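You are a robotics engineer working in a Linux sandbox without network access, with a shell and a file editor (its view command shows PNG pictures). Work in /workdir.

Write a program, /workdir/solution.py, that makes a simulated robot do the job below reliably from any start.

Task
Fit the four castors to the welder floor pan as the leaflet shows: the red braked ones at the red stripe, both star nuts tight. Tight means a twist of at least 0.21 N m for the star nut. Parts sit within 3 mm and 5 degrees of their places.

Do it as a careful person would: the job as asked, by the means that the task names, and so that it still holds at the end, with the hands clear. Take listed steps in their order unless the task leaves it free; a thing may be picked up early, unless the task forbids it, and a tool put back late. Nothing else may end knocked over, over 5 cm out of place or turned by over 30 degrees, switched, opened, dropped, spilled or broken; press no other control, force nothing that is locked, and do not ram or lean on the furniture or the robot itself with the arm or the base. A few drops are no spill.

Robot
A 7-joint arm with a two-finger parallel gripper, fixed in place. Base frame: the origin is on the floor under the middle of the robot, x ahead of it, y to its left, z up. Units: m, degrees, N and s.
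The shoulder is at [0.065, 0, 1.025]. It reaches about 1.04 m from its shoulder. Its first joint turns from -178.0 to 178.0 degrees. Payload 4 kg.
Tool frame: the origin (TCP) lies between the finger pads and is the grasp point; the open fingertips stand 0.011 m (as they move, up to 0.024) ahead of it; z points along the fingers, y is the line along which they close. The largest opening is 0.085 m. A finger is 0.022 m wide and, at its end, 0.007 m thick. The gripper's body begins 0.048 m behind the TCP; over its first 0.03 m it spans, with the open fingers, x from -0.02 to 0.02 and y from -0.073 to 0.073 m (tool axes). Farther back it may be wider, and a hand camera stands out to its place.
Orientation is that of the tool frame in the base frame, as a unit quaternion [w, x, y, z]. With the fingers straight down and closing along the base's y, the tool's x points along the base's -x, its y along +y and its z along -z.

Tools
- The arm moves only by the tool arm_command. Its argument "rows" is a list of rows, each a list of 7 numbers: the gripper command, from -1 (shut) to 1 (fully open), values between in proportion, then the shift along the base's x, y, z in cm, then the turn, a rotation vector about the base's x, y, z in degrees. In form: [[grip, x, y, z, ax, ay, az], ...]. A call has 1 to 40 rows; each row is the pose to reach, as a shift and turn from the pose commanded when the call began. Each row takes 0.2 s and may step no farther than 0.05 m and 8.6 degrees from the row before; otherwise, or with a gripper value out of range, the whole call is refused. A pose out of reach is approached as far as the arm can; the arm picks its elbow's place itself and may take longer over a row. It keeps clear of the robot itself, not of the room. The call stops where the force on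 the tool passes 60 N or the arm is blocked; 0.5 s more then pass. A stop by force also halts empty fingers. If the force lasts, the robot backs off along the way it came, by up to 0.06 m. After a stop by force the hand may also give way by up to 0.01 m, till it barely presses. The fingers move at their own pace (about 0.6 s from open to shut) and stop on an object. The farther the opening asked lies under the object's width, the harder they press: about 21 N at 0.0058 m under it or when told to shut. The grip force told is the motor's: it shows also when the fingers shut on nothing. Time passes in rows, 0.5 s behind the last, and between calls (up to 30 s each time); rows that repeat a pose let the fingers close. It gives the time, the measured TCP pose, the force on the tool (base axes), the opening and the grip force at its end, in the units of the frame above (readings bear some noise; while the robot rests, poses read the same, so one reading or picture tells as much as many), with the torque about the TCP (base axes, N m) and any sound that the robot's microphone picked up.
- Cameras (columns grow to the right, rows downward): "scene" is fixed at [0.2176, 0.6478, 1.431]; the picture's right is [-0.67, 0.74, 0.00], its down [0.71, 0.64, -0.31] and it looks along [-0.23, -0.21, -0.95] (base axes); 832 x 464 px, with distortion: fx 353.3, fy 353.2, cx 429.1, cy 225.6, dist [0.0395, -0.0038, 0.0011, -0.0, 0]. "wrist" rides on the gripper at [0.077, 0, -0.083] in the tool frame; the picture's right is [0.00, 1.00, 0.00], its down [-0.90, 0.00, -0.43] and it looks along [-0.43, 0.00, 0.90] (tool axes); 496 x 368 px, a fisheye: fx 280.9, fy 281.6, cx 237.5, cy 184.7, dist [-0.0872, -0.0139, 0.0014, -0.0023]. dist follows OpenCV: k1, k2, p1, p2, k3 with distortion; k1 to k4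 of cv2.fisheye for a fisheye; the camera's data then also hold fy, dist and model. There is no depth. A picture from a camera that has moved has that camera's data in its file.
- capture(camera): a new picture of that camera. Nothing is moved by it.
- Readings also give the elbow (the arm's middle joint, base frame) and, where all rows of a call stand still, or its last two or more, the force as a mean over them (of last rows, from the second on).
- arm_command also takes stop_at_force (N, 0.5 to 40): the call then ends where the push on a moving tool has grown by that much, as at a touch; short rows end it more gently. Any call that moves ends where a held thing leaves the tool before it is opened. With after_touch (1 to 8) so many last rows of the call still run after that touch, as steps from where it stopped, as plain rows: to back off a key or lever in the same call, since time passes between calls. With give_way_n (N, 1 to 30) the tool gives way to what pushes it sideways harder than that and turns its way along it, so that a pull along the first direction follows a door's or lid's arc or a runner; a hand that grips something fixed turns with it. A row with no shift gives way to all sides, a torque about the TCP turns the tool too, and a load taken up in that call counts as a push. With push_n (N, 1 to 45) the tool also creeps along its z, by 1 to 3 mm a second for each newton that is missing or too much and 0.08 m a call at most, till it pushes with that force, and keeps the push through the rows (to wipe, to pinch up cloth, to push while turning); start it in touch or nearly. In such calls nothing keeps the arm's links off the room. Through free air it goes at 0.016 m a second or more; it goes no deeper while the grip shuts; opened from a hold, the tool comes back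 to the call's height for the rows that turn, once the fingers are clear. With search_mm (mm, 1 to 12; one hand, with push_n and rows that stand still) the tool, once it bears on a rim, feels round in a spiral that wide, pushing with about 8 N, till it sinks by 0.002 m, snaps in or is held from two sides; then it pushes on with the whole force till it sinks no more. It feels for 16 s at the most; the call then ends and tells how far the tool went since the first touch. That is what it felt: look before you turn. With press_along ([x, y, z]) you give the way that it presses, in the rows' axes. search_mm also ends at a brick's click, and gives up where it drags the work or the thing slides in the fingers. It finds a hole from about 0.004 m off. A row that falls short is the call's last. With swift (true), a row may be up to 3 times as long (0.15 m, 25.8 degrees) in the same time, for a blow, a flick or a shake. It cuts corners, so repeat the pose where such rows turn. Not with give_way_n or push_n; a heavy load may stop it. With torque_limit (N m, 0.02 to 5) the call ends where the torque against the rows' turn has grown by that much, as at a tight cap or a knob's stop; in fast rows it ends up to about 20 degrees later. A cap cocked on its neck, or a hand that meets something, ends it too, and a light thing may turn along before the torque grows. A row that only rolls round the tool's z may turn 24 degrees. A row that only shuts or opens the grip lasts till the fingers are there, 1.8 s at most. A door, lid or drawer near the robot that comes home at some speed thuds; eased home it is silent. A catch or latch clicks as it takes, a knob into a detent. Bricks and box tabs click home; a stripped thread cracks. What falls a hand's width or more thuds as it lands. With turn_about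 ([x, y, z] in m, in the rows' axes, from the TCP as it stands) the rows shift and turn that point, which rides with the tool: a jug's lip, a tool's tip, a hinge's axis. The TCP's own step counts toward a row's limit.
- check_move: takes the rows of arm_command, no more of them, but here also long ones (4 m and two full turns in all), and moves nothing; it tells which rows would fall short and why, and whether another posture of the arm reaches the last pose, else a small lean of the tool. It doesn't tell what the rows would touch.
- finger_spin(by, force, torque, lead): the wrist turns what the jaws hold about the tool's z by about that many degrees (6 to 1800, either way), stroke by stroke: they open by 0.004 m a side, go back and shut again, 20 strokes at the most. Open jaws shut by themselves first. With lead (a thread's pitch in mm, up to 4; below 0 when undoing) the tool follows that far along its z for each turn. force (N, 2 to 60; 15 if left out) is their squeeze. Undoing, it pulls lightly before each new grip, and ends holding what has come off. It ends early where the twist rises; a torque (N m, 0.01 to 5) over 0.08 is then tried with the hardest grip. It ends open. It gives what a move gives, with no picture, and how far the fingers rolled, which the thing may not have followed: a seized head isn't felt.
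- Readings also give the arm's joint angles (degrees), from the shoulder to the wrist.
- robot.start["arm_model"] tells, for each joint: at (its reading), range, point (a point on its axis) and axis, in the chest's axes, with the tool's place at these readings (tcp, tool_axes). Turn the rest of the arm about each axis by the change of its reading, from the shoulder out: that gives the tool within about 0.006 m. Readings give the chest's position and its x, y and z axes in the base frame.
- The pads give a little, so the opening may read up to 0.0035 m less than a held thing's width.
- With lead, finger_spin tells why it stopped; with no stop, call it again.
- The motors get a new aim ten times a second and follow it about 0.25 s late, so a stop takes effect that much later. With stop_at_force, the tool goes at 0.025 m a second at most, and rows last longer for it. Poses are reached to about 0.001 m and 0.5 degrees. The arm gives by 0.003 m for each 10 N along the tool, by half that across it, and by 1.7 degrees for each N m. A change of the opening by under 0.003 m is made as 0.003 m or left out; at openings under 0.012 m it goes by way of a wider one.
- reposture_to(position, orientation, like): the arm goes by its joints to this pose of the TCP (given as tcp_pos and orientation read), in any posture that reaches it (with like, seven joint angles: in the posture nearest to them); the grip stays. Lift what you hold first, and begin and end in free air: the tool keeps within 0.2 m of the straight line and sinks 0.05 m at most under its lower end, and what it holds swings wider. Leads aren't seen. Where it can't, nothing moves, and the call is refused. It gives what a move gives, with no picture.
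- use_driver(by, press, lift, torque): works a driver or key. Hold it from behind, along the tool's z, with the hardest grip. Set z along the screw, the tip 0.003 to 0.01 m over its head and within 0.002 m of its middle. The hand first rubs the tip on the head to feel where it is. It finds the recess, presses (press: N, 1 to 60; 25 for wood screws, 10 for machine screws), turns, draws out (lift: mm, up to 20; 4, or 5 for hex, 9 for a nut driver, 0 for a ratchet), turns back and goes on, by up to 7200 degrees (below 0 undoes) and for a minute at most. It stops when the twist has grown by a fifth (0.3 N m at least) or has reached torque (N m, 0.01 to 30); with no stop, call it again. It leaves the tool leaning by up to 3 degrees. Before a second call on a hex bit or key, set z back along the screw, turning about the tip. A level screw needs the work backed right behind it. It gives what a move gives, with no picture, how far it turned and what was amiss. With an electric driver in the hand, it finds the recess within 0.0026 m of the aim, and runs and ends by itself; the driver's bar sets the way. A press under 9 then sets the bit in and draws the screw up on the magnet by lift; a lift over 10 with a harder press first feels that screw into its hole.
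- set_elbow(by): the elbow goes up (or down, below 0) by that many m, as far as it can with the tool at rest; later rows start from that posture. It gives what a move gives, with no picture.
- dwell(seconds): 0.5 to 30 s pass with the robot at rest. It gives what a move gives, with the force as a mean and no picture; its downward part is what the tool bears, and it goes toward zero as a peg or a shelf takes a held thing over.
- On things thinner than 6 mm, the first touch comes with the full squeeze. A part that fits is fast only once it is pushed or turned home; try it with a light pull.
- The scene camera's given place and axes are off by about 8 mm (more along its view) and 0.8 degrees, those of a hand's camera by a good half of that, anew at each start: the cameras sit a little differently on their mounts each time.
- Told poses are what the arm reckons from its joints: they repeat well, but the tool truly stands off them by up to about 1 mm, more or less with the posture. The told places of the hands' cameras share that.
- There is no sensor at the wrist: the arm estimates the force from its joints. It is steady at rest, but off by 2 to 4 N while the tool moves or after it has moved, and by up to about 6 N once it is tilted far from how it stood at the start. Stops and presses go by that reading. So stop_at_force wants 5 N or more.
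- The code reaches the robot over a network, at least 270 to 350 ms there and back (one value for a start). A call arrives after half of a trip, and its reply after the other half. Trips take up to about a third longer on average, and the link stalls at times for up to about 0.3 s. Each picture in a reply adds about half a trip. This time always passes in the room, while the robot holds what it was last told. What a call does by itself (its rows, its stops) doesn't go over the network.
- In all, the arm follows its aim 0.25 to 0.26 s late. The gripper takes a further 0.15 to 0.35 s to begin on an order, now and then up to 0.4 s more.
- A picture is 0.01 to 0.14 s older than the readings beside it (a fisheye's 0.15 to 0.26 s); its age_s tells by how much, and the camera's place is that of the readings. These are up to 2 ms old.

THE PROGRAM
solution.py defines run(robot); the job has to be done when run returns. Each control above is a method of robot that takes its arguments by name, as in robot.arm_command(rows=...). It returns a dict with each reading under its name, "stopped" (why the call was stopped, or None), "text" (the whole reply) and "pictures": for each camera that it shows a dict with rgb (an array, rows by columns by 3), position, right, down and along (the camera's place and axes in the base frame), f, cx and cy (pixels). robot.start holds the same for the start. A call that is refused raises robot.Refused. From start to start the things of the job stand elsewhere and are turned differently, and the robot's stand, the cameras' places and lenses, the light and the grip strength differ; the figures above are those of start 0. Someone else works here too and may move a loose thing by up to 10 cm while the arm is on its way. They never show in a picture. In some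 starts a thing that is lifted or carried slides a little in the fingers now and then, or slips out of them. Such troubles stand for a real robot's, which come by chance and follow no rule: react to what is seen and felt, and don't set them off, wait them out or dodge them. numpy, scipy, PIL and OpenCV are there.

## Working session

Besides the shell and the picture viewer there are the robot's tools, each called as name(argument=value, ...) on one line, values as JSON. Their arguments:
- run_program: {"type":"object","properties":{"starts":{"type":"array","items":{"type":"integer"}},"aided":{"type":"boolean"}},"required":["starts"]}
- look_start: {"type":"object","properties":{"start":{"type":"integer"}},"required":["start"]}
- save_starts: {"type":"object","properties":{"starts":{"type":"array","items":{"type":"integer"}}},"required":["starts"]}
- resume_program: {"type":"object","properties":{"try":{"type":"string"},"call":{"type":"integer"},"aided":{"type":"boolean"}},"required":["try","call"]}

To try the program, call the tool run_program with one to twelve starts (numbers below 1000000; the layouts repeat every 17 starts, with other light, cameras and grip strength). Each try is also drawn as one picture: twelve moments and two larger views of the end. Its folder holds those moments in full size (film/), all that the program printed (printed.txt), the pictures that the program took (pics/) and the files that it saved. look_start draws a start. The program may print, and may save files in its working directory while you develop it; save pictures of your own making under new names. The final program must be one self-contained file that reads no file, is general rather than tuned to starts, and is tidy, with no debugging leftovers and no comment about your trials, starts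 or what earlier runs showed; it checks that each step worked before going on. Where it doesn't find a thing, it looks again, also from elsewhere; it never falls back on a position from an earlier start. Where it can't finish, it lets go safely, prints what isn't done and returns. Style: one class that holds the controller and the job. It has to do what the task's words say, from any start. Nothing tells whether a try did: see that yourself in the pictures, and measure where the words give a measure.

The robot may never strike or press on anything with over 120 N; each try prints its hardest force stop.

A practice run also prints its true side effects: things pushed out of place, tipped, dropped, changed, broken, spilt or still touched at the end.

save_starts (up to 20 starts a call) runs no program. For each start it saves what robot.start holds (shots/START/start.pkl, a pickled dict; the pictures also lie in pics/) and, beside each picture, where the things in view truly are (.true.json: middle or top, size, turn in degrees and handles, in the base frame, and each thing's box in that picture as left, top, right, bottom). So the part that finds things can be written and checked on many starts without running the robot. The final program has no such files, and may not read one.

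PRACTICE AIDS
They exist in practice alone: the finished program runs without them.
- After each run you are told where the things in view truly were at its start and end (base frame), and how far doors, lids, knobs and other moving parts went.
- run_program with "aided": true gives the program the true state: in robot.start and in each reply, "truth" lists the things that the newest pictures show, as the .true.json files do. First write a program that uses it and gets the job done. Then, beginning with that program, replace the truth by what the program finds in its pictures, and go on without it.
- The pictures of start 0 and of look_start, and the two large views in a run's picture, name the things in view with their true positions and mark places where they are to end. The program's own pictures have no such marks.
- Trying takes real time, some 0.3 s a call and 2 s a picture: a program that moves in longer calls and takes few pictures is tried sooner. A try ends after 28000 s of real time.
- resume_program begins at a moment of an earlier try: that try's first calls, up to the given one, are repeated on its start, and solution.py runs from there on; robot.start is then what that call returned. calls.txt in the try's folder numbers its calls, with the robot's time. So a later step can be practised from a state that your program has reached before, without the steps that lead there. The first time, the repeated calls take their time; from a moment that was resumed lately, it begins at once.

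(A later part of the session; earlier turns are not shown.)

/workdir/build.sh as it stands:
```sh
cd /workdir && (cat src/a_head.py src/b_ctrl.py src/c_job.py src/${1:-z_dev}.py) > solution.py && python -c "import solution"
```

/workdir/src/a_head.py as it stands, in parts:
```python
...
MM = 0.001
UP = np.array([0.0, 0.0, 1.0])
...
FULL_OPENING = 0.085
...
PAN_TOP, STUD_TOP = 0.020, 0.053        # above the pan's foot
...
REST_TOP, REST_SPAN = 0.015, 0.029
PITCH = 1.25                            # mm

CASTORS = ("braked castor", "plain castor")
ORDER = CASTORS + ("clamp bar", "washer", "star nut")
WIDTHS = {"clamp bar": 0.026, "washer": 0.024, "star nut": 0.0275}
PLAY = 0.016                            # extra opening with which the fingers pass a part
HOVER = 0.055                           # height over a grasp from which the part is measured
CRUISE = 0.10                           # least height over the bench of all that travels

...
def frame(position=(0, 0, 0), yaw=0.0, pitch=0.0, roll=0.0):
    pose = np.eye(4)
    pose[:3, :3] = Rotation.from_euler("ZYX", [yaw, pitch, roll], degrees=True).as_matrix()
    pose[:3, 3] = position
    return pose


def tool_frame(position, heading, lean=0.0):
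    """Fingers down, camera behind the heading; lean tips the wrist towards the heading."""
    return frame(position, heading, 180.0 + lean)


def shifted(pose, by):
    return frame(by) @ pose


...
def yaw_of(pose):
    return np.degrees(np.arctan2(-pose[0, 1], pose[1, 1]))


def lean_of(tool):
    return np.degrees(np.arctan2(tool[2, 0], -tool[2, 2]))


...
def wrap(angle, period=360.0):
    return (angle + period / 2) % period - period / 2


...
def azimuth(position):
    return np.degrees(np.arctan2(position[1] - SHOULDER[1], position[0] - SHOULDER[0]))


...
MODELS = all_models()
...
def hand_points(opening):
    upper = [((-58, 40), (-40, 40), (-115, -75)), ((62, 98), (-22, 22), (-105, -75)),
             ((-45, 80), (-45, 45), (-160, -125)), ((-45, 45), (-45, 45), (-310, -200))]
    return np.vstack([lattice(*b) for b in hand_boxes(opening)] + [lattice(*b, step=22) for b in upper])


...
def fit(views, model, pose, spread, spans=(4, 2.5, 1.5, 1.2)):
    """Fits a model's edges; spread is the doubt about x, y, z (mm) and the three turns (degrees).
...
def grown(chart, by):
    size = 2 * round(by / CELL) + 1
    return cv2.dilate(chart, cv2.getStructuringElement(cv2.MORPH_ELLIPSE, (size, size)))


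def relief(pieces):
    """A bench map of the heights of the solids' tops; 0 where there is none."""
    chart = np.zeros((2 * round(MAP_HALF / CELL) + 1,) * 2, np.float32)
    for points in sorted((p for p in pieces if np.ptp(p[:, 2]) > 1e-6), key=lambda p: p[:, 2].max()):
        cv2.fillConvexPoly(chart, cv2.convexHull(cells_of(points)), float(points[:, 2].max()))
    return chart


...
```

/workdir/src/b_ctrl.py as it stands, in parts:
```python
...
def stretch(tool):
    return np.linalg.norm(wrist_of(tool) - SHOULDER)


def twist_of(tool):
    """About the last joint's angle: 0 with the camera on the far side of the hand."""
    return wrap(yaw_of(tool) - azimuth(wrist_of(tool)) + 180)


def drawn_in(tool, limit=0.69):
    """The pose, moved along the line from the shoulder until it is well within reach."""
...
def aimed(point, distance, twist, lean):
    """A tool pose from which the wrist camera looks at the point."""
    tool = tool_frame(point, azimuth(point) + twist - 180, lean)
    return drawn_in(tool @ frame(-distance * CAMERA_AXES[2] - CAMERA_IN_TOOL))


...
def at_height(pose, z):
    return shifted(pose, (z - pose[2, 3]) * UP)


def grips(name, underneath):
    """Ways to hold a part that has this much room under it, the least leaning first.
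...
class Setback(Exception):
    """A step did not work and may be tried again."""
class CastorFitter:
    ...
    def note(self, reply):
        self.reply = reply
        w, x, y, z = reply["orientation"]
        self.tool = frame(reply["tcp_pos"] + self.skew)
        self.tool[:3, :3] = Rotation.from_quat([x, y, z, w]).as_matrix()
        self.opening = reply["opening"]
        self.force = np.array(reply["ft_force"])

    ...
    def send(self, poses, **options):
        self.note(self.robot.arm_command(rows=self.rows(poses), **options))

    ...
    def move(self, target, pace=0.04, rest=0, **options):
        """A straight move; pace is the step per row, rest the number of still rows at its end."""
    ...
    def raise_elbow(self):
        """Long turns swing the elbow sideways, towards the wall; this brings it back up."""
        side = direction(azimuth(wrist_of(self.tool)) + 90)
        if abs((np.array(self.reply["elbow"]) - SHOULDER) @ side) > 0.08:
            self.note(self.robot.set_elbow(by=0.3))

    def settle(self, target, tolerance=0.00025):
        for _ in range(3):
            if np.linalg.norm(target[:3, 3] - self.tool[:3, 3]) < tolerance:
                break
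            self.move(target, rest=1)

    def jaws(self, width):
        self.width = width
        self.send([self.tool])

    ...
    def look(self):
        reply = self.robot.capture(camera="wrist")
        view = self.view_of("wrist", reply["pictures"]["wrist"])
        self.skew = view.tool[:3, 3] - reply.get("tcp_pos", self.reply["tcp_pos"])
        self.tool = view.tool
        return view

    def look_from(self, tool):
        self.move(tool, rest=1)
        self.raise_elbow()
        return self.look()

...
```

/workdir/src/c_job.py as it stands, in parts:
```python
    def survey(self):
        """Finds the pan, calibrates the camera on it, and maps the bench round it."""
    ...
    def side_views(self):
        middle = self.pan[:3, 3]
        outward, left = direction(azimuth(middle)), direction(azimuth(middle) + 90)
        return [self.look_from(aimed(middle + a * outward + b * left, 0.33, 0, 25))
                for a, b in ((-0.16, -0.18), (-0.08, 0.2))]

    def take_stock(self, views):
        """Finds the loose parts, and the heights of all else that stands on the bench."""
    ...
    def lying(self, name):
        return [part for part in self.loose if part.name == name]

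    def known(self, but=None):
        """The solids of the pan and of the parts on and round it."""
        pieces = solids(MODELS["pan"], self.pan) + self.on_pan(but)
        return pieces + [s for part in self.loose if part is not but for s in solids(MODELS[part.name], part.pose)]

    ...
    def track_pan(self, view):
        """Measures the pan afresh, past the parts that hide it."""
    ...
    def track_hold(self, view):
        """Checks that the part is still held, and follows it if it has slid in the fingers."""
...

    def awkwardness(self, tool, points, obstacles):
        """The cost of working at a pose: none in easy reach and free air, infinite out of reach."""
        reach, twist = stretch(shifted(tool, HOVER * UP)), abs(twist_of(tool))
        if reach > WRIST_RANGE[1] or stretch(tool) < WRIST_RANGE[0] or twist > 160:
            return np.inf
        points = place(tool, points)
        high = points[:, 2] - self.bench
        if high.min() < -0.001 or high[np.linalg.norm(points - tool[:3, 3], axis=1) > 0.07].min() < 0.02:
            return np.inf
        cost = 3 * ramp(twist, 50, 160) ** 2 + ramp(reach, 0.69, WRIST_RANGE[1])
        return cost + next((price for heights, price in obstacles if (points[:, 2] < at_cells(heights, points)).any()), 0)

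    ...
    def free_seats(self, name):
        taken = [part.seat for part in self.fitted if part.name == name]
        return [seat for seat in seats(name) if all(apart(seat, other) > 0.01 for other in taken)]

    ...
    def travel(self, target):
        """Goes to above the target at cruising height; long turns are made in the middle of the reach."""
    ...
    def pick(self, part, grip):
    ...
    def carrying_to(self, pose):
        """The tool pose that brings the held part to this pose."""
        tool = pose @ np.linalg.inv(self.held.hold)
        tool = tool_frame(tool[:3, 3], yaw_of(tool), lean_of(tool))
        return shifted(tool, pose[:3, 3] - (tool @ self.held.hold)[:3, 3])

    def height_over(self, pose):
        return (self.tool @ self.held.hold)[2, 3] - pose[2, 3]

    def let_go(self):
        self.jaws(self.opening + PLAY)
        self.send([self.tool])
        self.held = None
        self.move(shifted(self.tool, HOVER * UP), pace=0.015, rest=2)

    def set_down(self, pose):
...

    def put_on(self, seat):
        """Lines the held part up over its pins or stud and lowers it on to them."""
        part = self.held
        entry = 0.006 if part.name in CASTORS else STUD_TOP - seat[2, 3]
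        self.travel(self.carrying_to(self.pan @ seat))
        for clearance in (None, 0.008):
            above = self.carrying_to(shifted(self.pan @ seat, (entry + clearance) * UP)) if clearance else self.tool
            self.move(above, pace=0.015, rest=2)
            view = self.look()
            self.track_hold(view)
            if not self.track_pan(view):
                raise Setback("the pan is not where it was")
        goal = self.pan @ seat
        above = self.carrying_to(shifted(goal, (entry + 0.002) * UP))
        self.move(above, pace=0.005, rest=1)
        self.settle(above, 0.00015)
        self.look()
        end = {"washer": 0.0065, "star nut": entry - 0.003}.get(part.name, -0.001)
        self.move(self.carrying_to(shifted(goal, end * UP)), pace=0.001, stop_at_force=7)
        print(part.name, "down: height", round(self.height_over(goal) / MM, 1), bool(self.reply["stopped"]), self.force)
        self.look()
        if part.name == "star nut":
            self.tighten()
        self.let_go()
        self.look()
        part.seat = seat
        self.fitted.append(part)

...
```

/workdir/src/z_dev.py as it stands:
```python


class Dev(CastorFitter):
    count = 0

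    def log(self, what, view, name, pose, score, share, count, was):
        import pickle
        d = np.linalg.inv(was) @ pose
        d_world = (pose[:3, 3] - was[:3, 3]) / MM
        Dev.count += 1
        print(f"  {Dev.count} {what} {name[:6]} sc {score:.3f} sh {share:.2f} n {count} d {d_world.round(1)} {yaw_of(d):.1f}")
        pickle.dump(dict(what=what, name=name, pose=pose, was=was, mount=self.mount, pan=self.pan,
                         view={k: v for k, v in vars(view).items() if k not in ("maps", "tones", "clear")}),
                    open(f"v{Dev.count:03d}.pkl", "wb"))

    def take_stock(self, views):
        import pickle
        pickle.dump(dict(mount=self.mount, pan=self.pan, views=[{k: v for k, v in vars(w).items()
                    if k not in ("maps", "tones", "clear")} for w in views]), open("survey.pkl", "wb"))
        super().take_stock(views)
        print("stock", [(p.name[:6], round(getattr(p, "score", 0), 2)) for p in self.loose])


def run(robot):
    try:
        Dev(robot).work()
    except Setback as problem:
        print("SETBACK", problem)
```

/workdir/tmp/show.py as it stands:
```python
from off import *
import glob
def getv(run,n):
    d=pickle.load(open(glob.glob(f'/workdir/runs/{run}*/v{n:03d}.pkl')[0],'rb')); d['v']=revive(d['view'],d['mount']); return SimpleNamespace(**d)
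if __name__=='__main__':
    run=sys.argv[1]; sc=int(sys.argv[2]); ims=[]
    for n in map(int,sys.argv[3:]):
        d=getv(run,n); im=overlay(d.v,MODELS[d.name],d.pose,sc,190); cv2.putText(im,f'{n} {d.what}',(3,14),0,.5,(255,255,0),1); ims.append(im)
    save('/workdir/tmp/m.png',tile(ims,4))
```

```bash
cd /workdir && grep -v '^  ' runs/009_start1/printed.txt | cut -c1-420; grep 'star n ' runs/009_start1/printed.txt; python tmp/show.py 009_start1 3 1 2 3 5 7 8 13 14 15 19 20 23
```

```text
stock [('braked', 0.75), ('braked', 0.69), ('plain ', 0.72), ('plain ', 0.68), ('clamp ', 0.71), ('clamp ', 0.7), ('washer', 0.77), ('star n', 0.69), ('star n', 0.58), ('washer', 0), ('washer', 0)]
braked castor cost 0.0 lean 0 twists -15 -35 
braked castor down: height -0.0 False [ 0.5 -1.2  1.9]
braked castor cost 2.6 lean 0 twists -16 152 
braked castor down: height -0.2 False [-0.3  0.8  0.3]
plain castor cost 0.0 lean 0 twists -24 -13 
plain castor down: height 1.9 True [-0.6 -1.7 -1. ]
plain castor cost 1.0 lean 15 twists -19 -20 
plain castor down: height -1.6 False [-0.3 -2.4 -2.6]
clamp bar cost 1.6 lean 0 twists 63 -31 
clamp bar down: height -0.7 False [-0.1  2.2 -0.1]
clamp bar cost 2.0 lean 5 twists 62 -15 
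clamp bar down: height -0.6 False [ 0.4  0.5 -1. ]
washer cost 4.2 lean 0 twists -12 -29 
washer down: height 6.8 False [-0.7  0.1 -0.2]
washer cost 4.2 lean 0 twists -20 -16 
washer down: height 6.4 False [ 0.7 -0.6 -0.2]
star nut cost 1.2 lean 0 twists -41 -31 
star nut down: height 9.1 False [ 0.1 -0.6 -1.1]
time_s: 587.9
tcp_pos: [0.2518, 0.5802, 0.807]
orientation: [0.001, -0.51, 0.86, 0.005]
ft_force: [1.4, 0.0, -1.7]
mean force: [1.29, 0.01, -1.7]
ft_torque: [0.16, 0.09, 0.12]
opening: 0.0411
grip_force: 0.1
joint angles: [86.8, 56.1, 33.1, 68.1, -30.8, 63.8, -171.0]
elbow: [0.0858, 0.3501, 1.2571]
chest position: [0.0002, 0.0, 1.0248]
chest axes: [[1.0, 0.0, 0.0], [0.0, 1.0, 0.0], [0.0, 0.0, 1.0]]
fingers rolled: 880.0
strokes: 6
time_s: 660.4
tcp_pos: [0.2512, 0.5802, 0.8058]
orientation: [0.011, -0.581, 0.814, 0.005]
ft_force: [-0.7, -0.5, -0.4]
mean force: [-0.74, -0.62, -0.51]
ft_torque: [-0.15, 0.0, 0.01]
opening: 0.0411
grip_force: 0.0
joint angles: [86.1, 55.0, 30.0, 69.4, -27.6, 61.0, -163.2]
elbow: [0.0898, 0.345, 1.2629]
chest position: [0.0002, 0.0, 1.0248]
chest axes: [[1.0, 0.0, 0.0], [0.0, 1.0, 0.0], [0.0, 0.0, 1.0]]
fingers rolled: 890.0
strokes: 6
time_s: 736.2
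tcp_pos: [0.2515, 0.5802, 0.8089]
orientation: [-0.007, 0.976, 0.216, 0.008]
ft_force: [1.0, -1.3, -2.3]
mean force: [0.91, -1.22, -2.34]
ft_torque: [0.16, 0.13, 0.16]
opening: 0.0
grip_force: 24.2
joint angles: [70.7, 52.8, -2.2, 68.2, 2.5, 57.9, -48.5]
elbow: [0.176, 0.3137, 1.28]
chest position: [0.0002, 0.0, 1.0248]
chest axes: [[1.0, 0.0, 0.0], [0.0, 1.0, 0.0], [0.0, 0.0, 1.0]]
fingers rolled: 553.0
strokes: 6
stopped: the grip shut on nothing
star nut cost 1.2 lean 0 twists -43 31 
star nut down: height 7.4 False [ 0.6  0.3 -2.6]
time_s: 849.0
tcp_pos: [0.3696, 0.4455, 0.8051]
orientation: [0.006, -0.307, 0.952, -0.002]
ft_force: [0.7, 0.1, -1.0]
mean force: [0.82, 0.12, -0.9]
ft_torque: [-0.21, 0.08, -0.03]
opening: 0.0411
grip_force: 0.0
joint angles: [77.9, 50.7, 40.5, 86.0, -36.4, 56.5, -171.9]
elbow: [0.135, 0.32, 1.2879]
chest position: [0.0002, 0.0, 1.0248]
chest axes: [[1.0, 0.0, 0.0], [0.0, 1.0, 0.0], [0.0, 0.0, 1.0]]
fingers rolled: 950.0
strokes: 6
time_s: 922.1
tcp_pos: [0.3692, 0.4459, 0.8034]
orientation: [0.007, -0.306, 0.952, -0.006]
ft_force: [0.6, 0.1, -1.8]
mean force: [0.54, 0.0, -1.78]
ft_torque: [-0.13, 0.07, 0.14]
opening: 0.0411
grip_force: 0.1
joint angles: [78.2, 51.1, 40.6, 85.6, -36.0, 56.7, -172.6]
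elbow: [0.1341, 0.322, 1.2859]
chest position: [0.0002, 0.0, 1.0248]
chest axes: [[1.0, 0.0, 0.0], [0.0, 1.0, 0.0], [0.0, 0.0, 1.0]]
fingers rolled: 900.0
strokes: 6
time_s: 962.5
tcp_pos: [0.3692, 0.4458, 0.8021]
orientation: [0.001, 0.741, -0.672, 0.009]
ft_force: [1.5, -0.8, -1.1]
mean force: [1.3, -0.73, -1.09]
ft_torque: [0.1, 0.26, 0.16]
opening: 0.0411
grip_force: 0.1
joint angles: [70.3, 48.0, 25.7, 84.7, -22.5, 52.7, -122.7]
elbow: [0.172, 0.2939, 1.3039]
chest position: [0.0002, 0.0, 1.0248]
chest axes: [[1.0, 0.0, 0.0], [0.0, 1.0, 0.0], [0.0, 0.0, 1.0]]
fingers rolled: 322.0
strokes: 4
stopped: the twist at the wrist rose to the torque asked for
  49 measure star n sc 0.568 sh 0.89 n 57 d [-0.7  0.3 -0. ] 0.0
  50 grasp star n sc 0.028 sh 0.75 n 48 d [-0.3 -0.7 -0. ] 0.0
  51 hold star n sc 0.781 sh 0.78 n 50 d [ 0.2 -0.  -0. ] 0.0
  53 hold star n sc 0.734 sh 0.89 n 57 d [-0.6 -0.6 -1. ] -0.0
  55 measure star n sc 0.765 sh 0.78 n 50 d [ 0.3 -0.4 -0. ] -0.0
  56 grasp star n sc 0.028 sh 0.83 n 53 d [-0.2  0.5 -0. ] -0.0
  57 hold star n sc 0.828 sh 0.83 n 53 d [-0. -0. -0.] -0.0
  59 hold star n sc 0.828 sh 0.83 n 53 d [-0.1  0.  -0. ] -0.0
```

View /workdir/tmp/m.png

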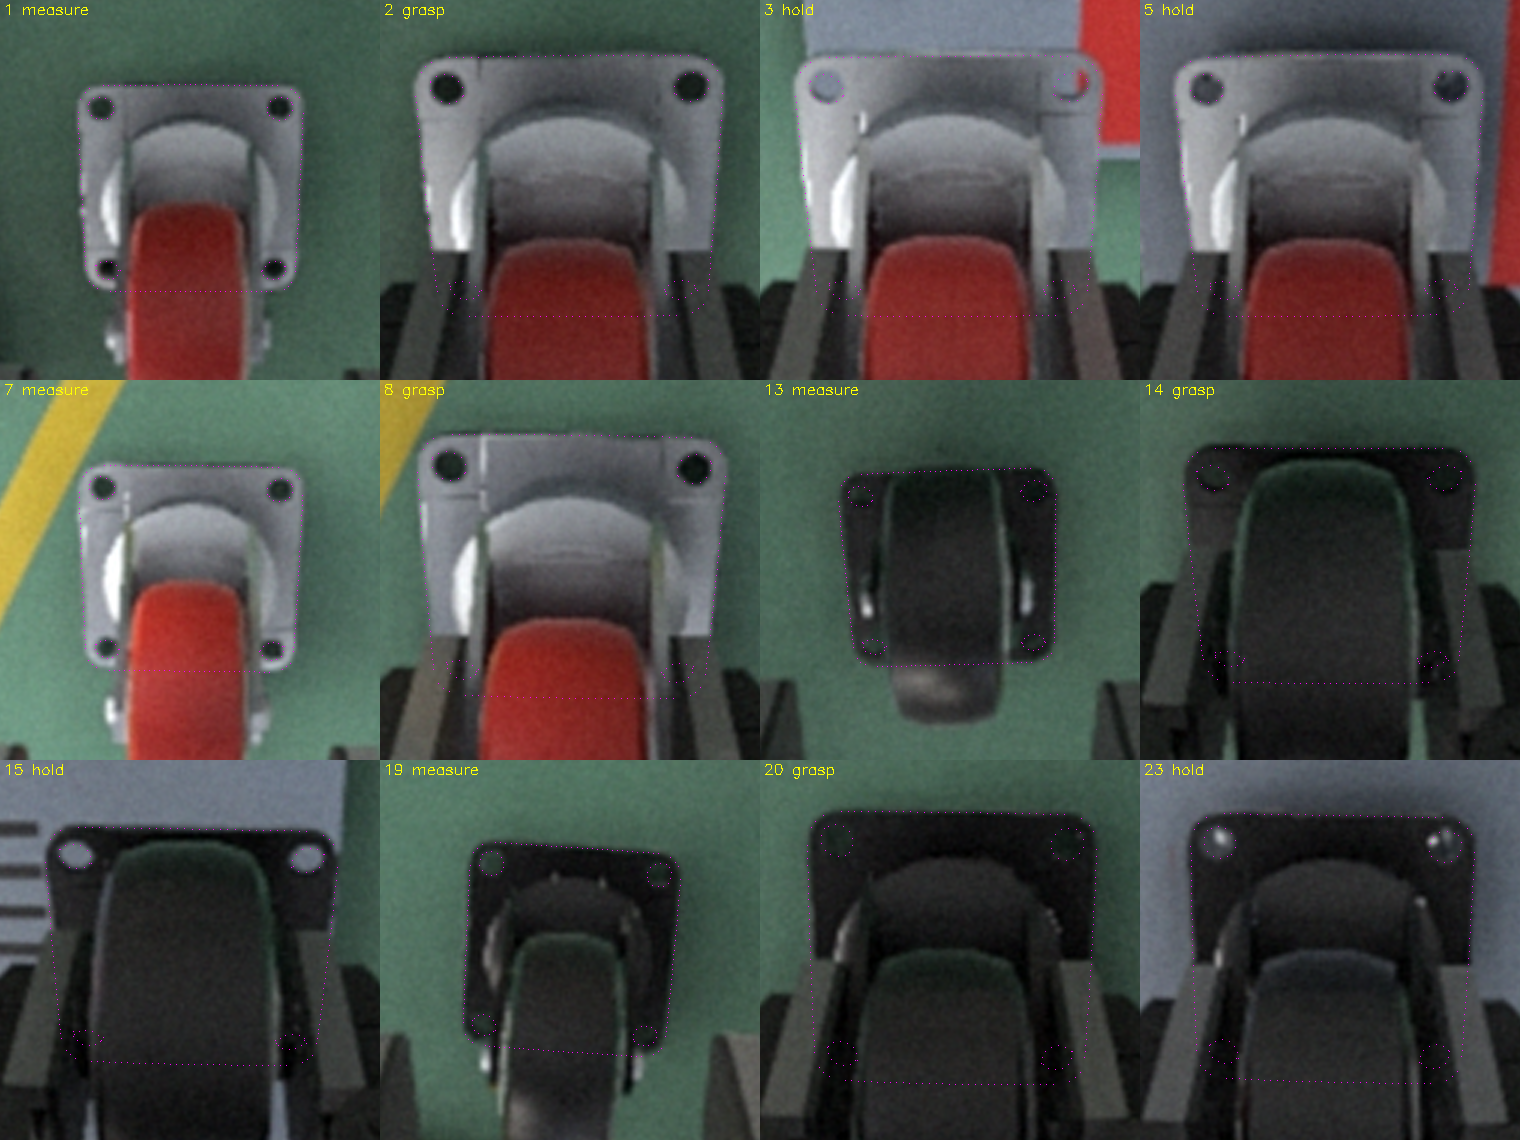

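```bash
cd /workdir && grep -n spin runs/009_start1/calls.txt; cat > src/z_exp.py <<'EOF'


def run(robot):
    f = CastorFitter(robot)
    f.width = 0.042
    z = 0.7985
    axis = f.tool[:3, 3].copy()
    mid = azimuth(axis) - 180
    f.move(tool_frame([axis[0], axis[1], z], mid + 50)); f.raise_elbow()
    for stroke in range(5):
        f.width = 0.042
        f.move(tool_frame([axis[0], axis[1], z], mid + 50))
        out = ['open %.2f' % f.reply['ft_torque'][2]]
        f.jaws(0.0); f.send([f.tool] * 2)
        out.append('shut %.2f/%.1f/%.0f' % (f.reply['ft_torque'][2], 1000 * f.opening, f.reply['grip_force']))
        for k in range(10):
            y0 = yaw_of(f.tool)
            f.note(robot.arm_command(rows=[[-1, 0, 0, 0, 0, 0, -5], [-1, 0, 0, 0, 0, 0, -10]]))
            out.append('%.2f/%.1f/%.1f' % (f.reply['ft_torque'][2], 1000 * f.opening, wrap(yaw_of(f.tool) - y0)))
            if 'sound' in f.reply['text']: out.append(f.reply['text'][-80:])
            if stroke >= 2 and k % 3 == 0: f.look()
            if f.reply['ft_torque'][2] > 1.2: break
        print(' '.join(out), f.force)
        f.jaws(0.042)
EOF
sh build.sh z_exp
```

```text
299:299 587.9 s finger_spin
301:301 660.4 s finger_spin
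303:303 736.2 s finger_spin
337:337 849.0 s finger_spin
339:339 922.1 s finger_spin
341:341 962.5 s finger_spin
```

resume_program(try="009_start1", call=339)

```text
start 1: the program ran to its end; ended at 1042 s after 85 calls; force stops 0; side effects: none; picture: runs/010_start1/film.png
truly, at the start (base frame, m): welder floor pan middle [0.311, 0.513, 0.756], turned -49.0 degrees; braked castor middle [0.438, 0.366, 0.732], turned -150.0 degrees; braked castor middle [0.068, 0.612, 0.732], turned -106.0 degrees; clamp bar middle [0.169, 0.707, 0.739], turned 52.0 degrees; wide washer middle [0.179, 0.387, 0.746], turned -36.0 degrees; plain castor middle [0.242, 0.741, 0.732], turned -124.0 degrees; plain castor middle [0.514, 0.407, 0.732], turned 20.0 degrees; clamp bar middle [0.441, 0.194, 0.739], turned 179.0 degrees; wide washer middle [0.225, 0.353, 0.746], turned -36.0 degrees; star nut middle [0.083, 0.443, 0.736], turned 51.0 degrees; star nut middle [0.388, 0.28, 0.736], turned -24.0 degrees; braked castor wheel middle [0.426, 0.359, 0.771], turned to -0.0 degrees (shut 0.0, open 360.0); braked castor pedal middle [0.408, 0.349, 0.742], turned to -0.0 degrees (shut 0.0, open 24.0); braked castor fork middle [0.434, 0.363, 0.752], turned to 0.0 degrees (shut 0.0, open 360.0); plain castor wheel middle [0.528, 0.412, 0.771], turned to -0.0 degrees (shut 0.0, open 360.0); plain castor fork middle [0.519, 0.409, 0.752], turned to 0.0 degrees (shut 0.0, open 360.0)
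truly, at the end (base frame, m): welder floor pan middle [0.31, 0.514, 0.756], turned -49.0 degrees; braked castor middle [0.201, 0.539, 0.752], turned -139.0 degrees; braked castor middle [0.301, 0.625, 0.752], turned 41.0 degrees; clamp bar middle [0.37, 0.446, 0.76], turned -51.0 degrees; plain castor middle [0.32, 0.403, 0.752], turned -138.0 degrees; plain castor middle [0.419, 0.489, 0.752], turned 41.0 degrees; clamp bar middle [0.252, 0.581, 0.76], turned 131.0 degrees; wide washer middle [0.37, 0.446, 0.77], turned -67.0 degrees; star nut middle [0.37, 0.446, 0.778], turned 29.0 degrees; star nut middle [0.251, 0.582, 0.778], turned -167.0 degrees; plain castor fork middle [0.423, 0.492, 0.772], turned to 1.7 degrees (shut 0.0, open 360.0); plain castor fork middle [0.316, 0.399, 0.772], turned to 0.4 degrees (shut 0.0, open 360.0); plain castor wheel middle [0.43, 0.498, 0.791], turned to 1.2 degrees (shut 0.0, open 360.0); plain castor wheel middle [0.31, 0.393, 0.791], turned to -0.7 degrees (shut 0.0, open 360.0); braked castor fork middle [0.305, 0.628, 0.772], turned to 0.6 degrees (shut 0.0, open 360.0); braked castor wheel middle [0.312, 0.634, 0.791], turned to -0.1 degrees (shut 0.0, open 360.0)
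truly, parts that move: braked castor wheel turns from 0 (shut) to 360 (open) degrees: -0 at the start, -0.1 to -0 on the way, -0.1 at the end; braked castor pedal turns from 0 (shut) to 24 (open) degrees: -0 at the start, -0 to -0 on the way, -0 at the end; braked castor fork turns from 0 (shut) to 360 (open) degrees: 0 at the start, -0.8 to 0.9 on the way, 0.6 at the end; plain castor wheel turns from 0 (shut) to 360 (open) degrees: -0 at the start, -0.7 to 1.3 on the way, -0.6 at the end; plain castor fork turns from 0 (shut) to 360 (open) degrees: 0 at the start, 0 to 1.7 on the way, 0.3 at the end; braked castor wheel turns from 0 (shut) to 360 (open) degrees: 0 at the start, 0 to 0 on the way, 0 at the end; braked castor fork turns from 0 (shut) to 360 (open) degrees: -0.7 at the start, -0.7 to -0.7 on the way, -0.7 at the end; braked castor wheel turns from 0 (shut) to 360 (open) degrees: -0 at the start, -0 to -0 on the way, -0 at the end
open 0.13 shut 0.19/28.1/35 0.18/28.1/-9.9 0.02/28.1/-9.9 0.10/28.1/-10.1 0.11/28.1/-10.1 -0.01/28.1/-10.1 0.11/28.1/-10.0 0.04/27.5/-10.0 -0.06/27.5/-10.1 0.11/27.5/-10.0 0.09/27.5/-9.7 [ 2.5 -0.8 -2. ]
open -0.06 shut -0.12/28.1/35 0.05/28.1/-10.1 0.12/28.1/-10.0 0.30/28.1/-9.8 0.19/28.1/-10.1 -0.12/28.1/-9.9 0.21/28.1/-10.3 0.00/28.1/-10.0 0.11/28.1/-9.7 0.11/28.1/-10.2 0.22/28.1/-9.9 [ 3.6 -1.1  0. ]
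open 0.00 shut 0.00/27.2/35 0.15/27.2/-10.0 0.03/27.2/-10.0 0.23/27.2/-10.2 0.06/27.2/-9.9 0.20/27.2/-9.9 0.09/27.2/-10.0 0.05/27.2/-9.9 0.02/27.2/-10.0 0.04/27.2/-10.1 0.11/27.2/-9.9 [ 2.1 -0.6 -3.4]
open -0.14 shut -0.09/27.5/35 0.16/27.5/-9.8 0.06/27.5/-9.8 0.20/27.5/-9.8 0.26/27.5/-10.3 0.21/27.2/-9.7 0.20/27.2/-9.7 0.38/27.2/-10.2 0.45/27.2/-9.5 0.49/27.2/-9.9 0.46/28.1/-10.0 [ 0.9 -2.8 -1.3]
open 0.01 shut 0.03/27.2/34 0.26/28.1/-9.4 0.30/27.5/-10.3 0.33/26.9/-9.8 0.40/27.5/-9.9 0.28/28.1/-10.3 0.39/27.2/-9.6 0.40/27.5/-9.8 0.36/28.1/-10.1 0.05/27.2/-10.1 0.59/27.5/-9.6 [ 0.6 -2.9 -2.9]
```

```bash
cd /workdir && python - <<'EOF'
c=open('src/c_job.py').read()
i=c.index('    def put_on(self, seat):')
c=c[:i]+'''    def line_up(self, seat, entry):
        """Brings the held part to just over its pins or stud, measuring it and the pan on the way."""
        self.travel(self.carrying_to(self.pan @ seat))
        self.send([self.tool] * 2)
        for clearance in (0.008, 0.002):
            view = self.look()
            self.track_hold(view)
            if not self.track_pan(view):
                raise Setback("the pan is not where it was")
            above = self.carrying_to(shifted(self.pan @ seat, (entry + clearance) * UP))
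            self.move(at_height(above, self.tool[2, 3]))
            self.move(above, pace=0.01, rest=2)
        self.settle(above)

    def put_on(self, seat):
        """Lowers the held part on to its pins or stud, lets go, and checks that it sits there."""
        part = self.held
        entry = PIN if part.name in CASTORS else STUD_TOP - seat[2, 3]
        end = {"washer": 0.0065, "star nut": THREAD - 0.001}.get(part.name, -0.001)
        for _ in range(3):
            self.line_up(seat, entry)
            goal = self.pan @ seat
            self.move(self.carrying_to(shifted(goal, end * UP)), pace=0.001, stop_at_force=7)
            print(part.name, "down: height", round(self.height_over(goal) / MM, 1), bool(self.reply["stopped"]))
            if self.height_over(goal) < min(end + 0.005, entry - 0.002):
                break
            self.move(shifted(self.tool, 0.012 * UP), pace=0.005)
        self.let_go()
        part.seat = seat
        self.fitted.append(part)
        if not self.sits(self.look(), part, THREAD * (part.name == "star nut")):
            raise Setback(f"the {part.name} does not sit in its place")

    def sits(self, view, part, raised=0.0):
        """Whether the view shows a fitted part at its seat."""
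        self.track_pan(view)
        model, expected = MODELS[part.name], shifted(self.pan @ part.seat, raised * UP)
        pose, share, count = fit([view], model, expected, (2, 2, 0.02, 0.02, 0.02, 3 if model.period else 0.02))
        self.log("sits", view, part.name, pose, 0, share, count, expected)
        return True

    # ------------------------------------------------------------ tightening

    def stroke_poses(self, nut):
        """Hand poses of the longest clockwise stroke round the nut that is in reach and in the clear."""
        obstacles = [(grown(np.maximum(self.strange, relief(self.known(nut))), 0.003), np.inf)]
        points, middle = hand_points(WIDTHS["star nut"] + 0.012), self.pan @ nut.seat
        best = []
        for grip in grips("star nut", 0):
            if abs(yaw_of(grip.tool)) > 1 or lean_of(grip.tool) < -1 or len(best) * STROKE_STEP > 80:
                continue
            poses = [frame(middle[:3, 3], azimuth(middle[:3, 3]) - 180 + twist) @ grip.tool
                     for twist in np.arange(64, -65, -STROKE_STEP)]
            runs = itertools.groupby(poses, lambda pose: self.awkwardness(pose, points, obstacles, 0) < np.inf)
            best = max([best] + [list(run) for free, run in runs if free], key=len)
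        if len(best) * STROKE_STEP < 45:
            raise Setback("there is no room to turn the star nut")
        return best

    def twist_felt(self, readings):
        """The mean of several readings of the torque about the vertical."""
        values = [self.reply["ft_torque"][2]]
        for _ in range(readings - 1):
            self.note(self.robot.dwell(seconds=0.5))
            values.append(self.reply["ft_torque"][2])
        return np.mean(values)

    def stroke(self, poses, sink):
        """Grips the nut as hard as the hand can, turns it, and gives the torque borne at the end."""
        self.move(shifted(poses[0], sink * UP), pace=0.01)
        self.jaws(0.0)
        if abs(self.opening - WIDTHS["star nut"]) > 0.003:
            raise Setback("the star nut is not on its stud")
        self.send([shifted(pose, sink * (1 - k / len(poses)) * UP) for k, pose in enumerate(poses, 1)])
        held = self.twist_felt(4)
        self.jaws(WIDTHS["star nut"] + 0.012)
        free = self.twist_felt(4)
        print("%.2f/%.2f" % (held, free), end=" ")
        return held - free

    def tighten(self, nut):
        """Runs the nut down and goes on until the fingers slip on it."""
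        poses = self.stroke_poses(nut)
        sweep = STROKE_STEP * (len(poses) - 1)
        print("sweep", sweep, "lean", round(lean_of(poses[0])))
        self.width = WIDTHS["star nut"] + 0.012
        self.move(shifted(poses[0], 0.035 * UP), pace=0.02)
        self.move(poses[0], pace=0.005, stop_at_force=10)
        tight = 0
        for count in range(int(3200 / sweep)):
            borne = self.stroke(poses, PITCH * sweep / 360 + 0.001 * (count < 2))
            tight = tight + 1 if borne > 0.15 else 0
            if tight >= 3:
                break
        print(count * sweep)
        self.move(shifted(self.tool, HOVER * UP), pace=0.015, rest=2)
        self.sits(self.look(), nut)

    # ------------------------------------------------------------ the job

    def fit_one(self, name):
        while True:
            if not self.lying(name):
                raise Setback(f"no {name} was found")
            way = min(map(self.plan_fitting, self.lying(name)), key=lambda way: way.cost)
            if way.grip is None:
                raise Setback(f"no {name} can be reached")
            print(name, "cost", round(way.cost, 1), "lean", round(lean_of(way.grip.tool)), "twists",
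                  round(twist_of(way.part.pose @ way.grip.tool)), round(twist_of(way.goal @ way.grip.tool)),
                  "staged" * (way.seat is None))
            self.pick(way.part, way.grip)
            if way.seat is not None:
                self.put_on(way.seat)
                if name == "star nut":
                    self.tighten(way.part)
                return
            self.set_down(way.goal)

    def recover(self):
        self.held = None
        self.jaws(min(self.opening + PLAY, FULL_OPENING))
        self.move(drawn_in(shifted(self.tool, 0.1 * UP)))
        middle = self.pan[:3, 3]
        views = [self.look_from(aimed(middle, 0.33, twist, lean)) for twist, lean in ((0, 25), (60, 5), (-60, 5))]
        views += self.side_views()
        self.track_pan(views[0])
        self.take_stock(views)

    def work(self):
        self.survey()
        setbacks = 0
        for name in ORDER:
            while self.free_seats(name):
                try:
                    self.fit_one(name)
                except Setback as problem:
                    print("SETBACK", problem)
                    setbacks += 1
                    if setbacks > 4:
                        return
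                    self.recover()
'''
c=c.replace('def awkwardness(self, tool, points, obstacles):','def awkwardness(self, tool, points, obstacles, hover=HOVER):').replace('reach, twist = stretch(shifted(tool, HOVER * UP))','reach, twist = stretch(shifted(tool, hover * UP))')
open('src/c_job.py','w').write(c)
a=open('src/a_head.py').read()
a=a.replace('PITCH = 1.25                            # mm\n','PIN = 0.006\nPITCH, THREAD = 0.00125, 0.0075         # of the studs; a nut runs down by the thread\'s length\n')
a=a.replace('CRUISE = 0.10 ','STROKE_STEP = 8\nCRUISE = 0.10 ')
open('src/a_head.py','w').write(a)
z=open('src/z_dev.py').read()
z=z.replace('''def run(robot):
    try:
        Dev(robot).work()
    except Setback as problem:
        print("SETBACK", problem)
''','''def run(robot):
    import contextlib, traceback
    with open("log.txt", "w") as out, contextlib.redirect_stdout(out):
        try:
            Dev(robot).work()
        except Exception:
            print("CRASH", traceback.format_exc())
    print("".join(l for l in open("log.txt") if l.startswith(("SETBACK", "CRASH")))[:400])
''').replace('''        print(f"  {Dev.count}''','''        print(f"  {Dev.count} t{self.reply['time_s']:.0f}''')
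open('src/z_dev.py','w').write(z)
EOF
sh build.sh
```

```text
(no output)
```

run_program(starts=[12,3,9])

```text
start 12: the program ran to its end; ended at 1831 s after 1025 calls; force stops 0; side effects: none; picture: runs/011_start12/film.png
truly, at the start (base frame, m): welder floor pan middle [0.379, 0.41, 0.756], turned -39.0 degrees; braked castor middle [0.438, 0.185, 0.732], turned 179.0 degrees; braked castor middle [0.118, 0.446, 0.732], turned -50.0 degrees; clamp bar middle [0.042, 0.509, 0.739], turned -8.0 degrees; wide washer middle [0.191, 0.364, 0.746], turned -35.0 degrees; plain castor middle [0.145, 0.585, 0.732], turned -106.0 degrees; plain castor middle [0.582, 0.306, 0.732], turned 6.0 degrees; clamp bar middle [0.452, 0.062, 0.739], turned -91.0 degrees; wide washer middle [0.239, 0.33, 0.746], turned -35.0 degrees; star nut middle [0.107, 0.347, 0.736], turned -130.0 degrees; star nut middle [0.312, 0.211, 0.736], turned -161.0 degrees; braked castor wheel middle [0.424, 0.185, 0.771], turned to -0.0 degrees (shut 0.0, open 360.0); braked castor fork middle [0.433, 0.185, 0.752], turned to 0.0 degrees (shut 0.0, open 360.0); plain castor wheel middle [0.596, 0.308, 0.771], turned to -0.0 degrees (shut 0.0, open 360.0); plain castor fork middle [0.587, 0.307, 0.752], turned to 0.0 degrees (shut 0.0, open 360.0); braked castor pedal middle [0.403, 0.186, 0.742], turned to -0.0 degrees (shut 0.0, open 24.0)
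truly, at the end (base frame, m): welder floor pan middle [0.379, 0.411, 0.756], turned -39.0 degrees; braked castor middle [0.268, 0.416, 0.752], turned -129.0 degrees; braked castor middle [0.351, 0.518, 0.752], turned 51.0 degrees; clamp bar middle [0.309, 0.468, 0.76], turned -41.0 degrees; wide washer middle [0.485, 0.346, 0.751], turned -140.0 degrees; plain castor middle [0.408, 0.303, 0.752], turned -129.0 degrees; plain castor middle [0.491, 0.406, 0.752], turned 51.0 degrees; clamp bar middle [0.45, 0.355, 0.761], turned -39.0 degrees; star nut middle [0.45, 0.354, 0.778], turned -138.0 degrees; star nut middle [0.309, 0.467, 0.778], turned -153.0 degrees; braked castor wheel middle [0.259, 0.405, 0.791], turned to -0.6 degrees (shut 0.0, open 360.0); braked castor wheel middle [0.36, 0.529, 0.791], turned to -0.5 degrees (shut 0.0, open 360.0); braked castor fork middle [0.265, 0.412, 0.772], turned to -0.4 degrees (shut 0.0, open 360.0); braked castor fork middle [0.354, 0.522, 0.772], turned to 0.1 degrees (shut 0.0, open 360.0); braked castor pedal middle [0.246, 0.389, 0.762], turned to -0.0 degrees (shut 0.0, open 24.0); braked castor pedal middle [0.372, 0.545, 0.762], turned to -0.0 degrees (shut 0.0, open 24.0)
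truly, parts that move: braked castor wheel turns from 0 (shut) to 360 (open) degrees: -0 at the start, -0.4 to 0.1 on the way, -0.4 at the end; braked castor fork turns from 0 (shut) to 360 (open) degrees: 0 at the start, -0.5 to 0 on the way, -0.5 at the end; plain castor wheel turns from 0 (shut) to 360 (open) degrees: -0 at the start, -0.6 to 0.2 on the way, -0.6 at the end; plain castor fork turns from 0 (shut) to 360 (open) degrees: 0 at the start, 0 to 0.4 on the way, 0.1 at the end; braked castor pedal turns from 0 (shut) to 24 (open) degrees: -0 at the start, -0 to -0 on the way, -0 at the end; braked castor wheel turns from 0 (shut) to 360 (open) degrees: -0 at the start, -0 to -0 on the way, -0 at the end; braked castor wheel turns from 0 (shut) to 360 (open) degrees: -0 at the start, -0 to -0 on the way, -0 at the end; braked castor pedal turns from 0 (shut) to 24 (open) degrees: -0 at the start, -0 to -0 on the way, -0 at the end
SETBACK the plain castor is not where it was

start 3: the program ran to its end; ended at 1903 s after 1099 calls; force stops 0; side effects: none; picture: runs/011_start3/film.png
truly, at the start (base frame, m): welder floor pan middle [0.5, 0.562, 0.756], turned -71.0 degrees; braked castor middle [0.59, 0.35, 0.732], turned 117.0 degrees; braked castor middle [0.259, 0.683, 0.732], turned -141.0 degrees; clamp bar middle [0.167, 0.596, 0.739], turned 7.0 degrees; wide washer middle [0.276, 0.502, 0.746], turned -42.0 degrees; plain castor middle [0.339, 0.76, 0.732], turned 167.0 degrees; plain castor middle [0.66, 0.253, 0.732], turned 76.0 degrees; clamp bar middle [0.547, 0.211, 0.739], turned 27.0 degrees; wide washer middle [0.319, 0.463, 0.746], turned -42.0 degrees; star nut middle [0.37, 0.406, 0.736], turned -44.0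 degrees; star nut middle [0.391, 0.307, 0.736], turned -101.0 degrees; washer rest middle [0.297, 0.483, 0.737], turned -42.0 degrees; brass outlet guide middle [0.123, 0.7, 0.746], turned 45.0 degrees; braked castor wheel middle [0.248, 0.675, 0.771], turned to -0.0 degrees (shut 0.0, open 360.0); braked castor pedal middle [0.232, 0.662, 0.742], turned to -0.0 degrees (shut 0.0, open 24.0); braked castor fork middle [0.255, 0.68, 0.752], turned to 0.0 degrees (shut 0.0, open 360.0)
truly, at the end (base frame, m): welder floor pan middle [0.478, 0.561, 0.756], turned -66.0 degrees; braked castor middle [0.502, 0.67, 0.752], turned 24.0 degrees; braked castor middle [0.382, 0.616, 0.752], turned -156.0 degrees; clamp bar middle [0.442, 0.644, 0.76], turned -67.0 degrees; plain castor middle [0.455, 0.453, 0.752], turned -156.0 degrees; plain castor middle [0.575, 0.506, 0.752], turned 24.0 degrees; clamp bar middle [0.515, 0.48, 0.76], turned 112.0 degrees; star nut middle [0.442, 0.643, 0.778], turned -36.0 degrees; star nut middle [0.515, 0.479, 0.778], turned -120.0 degrees; braked castor wheel middle [0.369, 0.611, 0.791], turned to -1.2 degrees (shut 0.0, open 360.0); braked castor pedal middle [0.351, 0.602, 0.762], turned to -0.0 degrees (shut 0.0, open 24.0); braked castor fork middle [0.377, 0.614, 0.772], turned to 0.5 degrees (shut 0.0, open 360.0); washer rest middle [0.297, 0.483, 0.737], turned -42.0 degrees; plain castor wheel middle [0.442, 0.447, 0.791], turned to -1.7 degrees (shut 0.0, open 360.0); brass outlet guide middle [0.123, 0.7, 0.746], turned 45.0 degrees; plain castor fork middle [0.451, 0.451, 0.772], turned to -0.1 degrees (shut 0.0, open 360.0)
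truly, parts that move: braked castor wheel turns from 0 (shut) to 360 (open) degrees: -0 at the start, -1.2 to 0.3 on the way, -1.2 at the end; braked castor pedal turns from 0 (shut) to 24 (open) degrees: -0 at the start, -0 to -0 on the way, -0 at the end; braked castor fork turns from 0 (shut) to 360 (open) degrees: 0 at the start, -0.5 to 1.5 on the way, 0.5 at the end; braked castor wheel turns from 0 (shut) to 360 (open) degrees: -0 at the start, -0 to -0 on the way, -0 at the end; braked castor wheel turns from 0 (shut) to 360 (open) degrees: -0 at the start, -0 to -0 on the way, -0 at the end; plain castor wheel turns from 0 (shut) to 360 (open) degrees: -0 at the start, -1.7 to 23.2 on the way, -1.7 at the end; plain castor fork turns from 0 (shut) to 360 (open) degrees: 0 at the start, -4.1 to 0.2 on the way, -0.1 at the end; braked castor pedal turns from 0 (shut) to 24 (open) degrees: -0 at the start, -0 to -0 on the way, -0 at the end

start 9: the program ran to its end; ended at 1933 s after 1105 calls; force stops 0; side effects: none; picture: runs/011_start9/film.png
truly, at the start (base frame, m): welder floor pan middle [0.415, 0.612, 0.756], turned -53.0 degrees; braked castor middle [0.46, 0.349, 0.732], turned -17.0 degrees; braked castor middle [0.211, 0.704, 0.732], turned 137.0 degrees; clamp bar middle [0.078, 0.683, 0.739], turned 81.0 degrees; wide washer middle [0.245, 0.483, 0.746], turned -61.0 degrees; plain castor middle [0.226, 0.808, 0.732], turned -53.0 degrees; plain castor middle [0.666, 0.46, 0.732], turned 49.0 degrees; clamp bar middle [0.587, 0.416, 0.739], turned 25.0 degrees; wide washer middle [0.273, 0.432, 0.746], turned -61.0 degrees; star nut middle [0.212, 0.606, 0.736], turned -143.0 degrees; star nut middle [0.354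, 0.407, 0.736], turned -23.0 degrees; washer rest middle [0.259, 0.458, 0.737], turned -61.0 degrees; brass outlet guide middle [0.052, 0.77, 0.746], turned 45.0 degrees; braked castor wheel middle [0.201, 0.714, 0.771], turned to -0.0 degrees (shut 0.0, open 360.0)
truly, at the end (base frame, m): welder floor pan middle [0.415, 0.611, 0.756], turned -53.0 degrees; braked castor middle [0.309, 0.644, 0.752], turned -143.0 degrees; braked castor middle [0.414, 0.722, 0.752], turned 37.0 degrees; clamp bar middle [0.361, 0.683, 0.76], turned -56.0 degrees; plain castor middle [0.416, 0.5, 0.752], turned -143.0 degrees; plain castor middle [0.522, 0.578, 0.752], turned 37.0 degrees; clamp bar middle [0.469, 0.539, 0.76], turned 124.0 degrees; star nut middle [0.361, 0.683, 0.778], turned 158.0 degrees; star nut middle [0.469, 0.539, 0.778], turned -37.0 degrees; braked castor wheel middle [0.297, 0.635, 0.791], turned to -0.8 degrees (shut 0.0, open 360.0); braked castor wheel middle [0.425, 0.731, 0.791], turned to -0.7 degrees (shut 0.0, open 360.0); braked castor fork middle [0.305, 0.641, 0.772], turned to 0.0 degrees (shut 0.0, open 360.0); braked castor fork middle [0.418, 0.725, 0.772], turned to 0.3 degrees (shut 0.0, open 360.0); braked castor pedal middle [0.281, 0.623, 0.762], turned to -0.0 degrees (shut 0.0, open 24.0); braked castor pedal middle [0.441, 0.743, 0.762], turned to -0.0 degrees (shut 0.0, open 24.0); plain castor wheel middle [0.405, 0.491, 0.791], turned to -0.9 degrees (shut 0.0, open 360.0)
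truly, parts that move: braked castor wheel turns from 0 (shut) to 360 (open) degrees: -0 at the start, -0.3 to 0.1 on the way, -0.3 at the end; braked castor fork turns from 0 (shut) to 360 (open) degrees: 0 at the start, -0.2 to 0.4 on the way, 0.1 at the end; braked castor pedal turns from 0 (shut) to 24 (open) degrees: -0 at the start, -0 to -0 on the way, -0 at the end; plain castor wheel turns from 0 (shut) to 360 (open) degrees: -0 at the start, -0.9 to -0 on the way, -0.9 at the end; braked castor wheel turns from 0 (shut) to 360 (open) degrees: -0 at the start, -0 to -0 on the way, -0 at the end; braked castor wheel turns from 0 (shut) to 360 (open) degrees: -0 at the start, -0 to -0 on the way, -0 at the end; plain castor fork turns from 0 (shut) to 360 (open) degrees: 0 at the start, -0.3 to 0 on the way, -0.2 at the end; braked castor fork turns from 0 (shut) to 360 (open) degrees: 0 at the start, 0 to 0 on the way, 0 at the end
```

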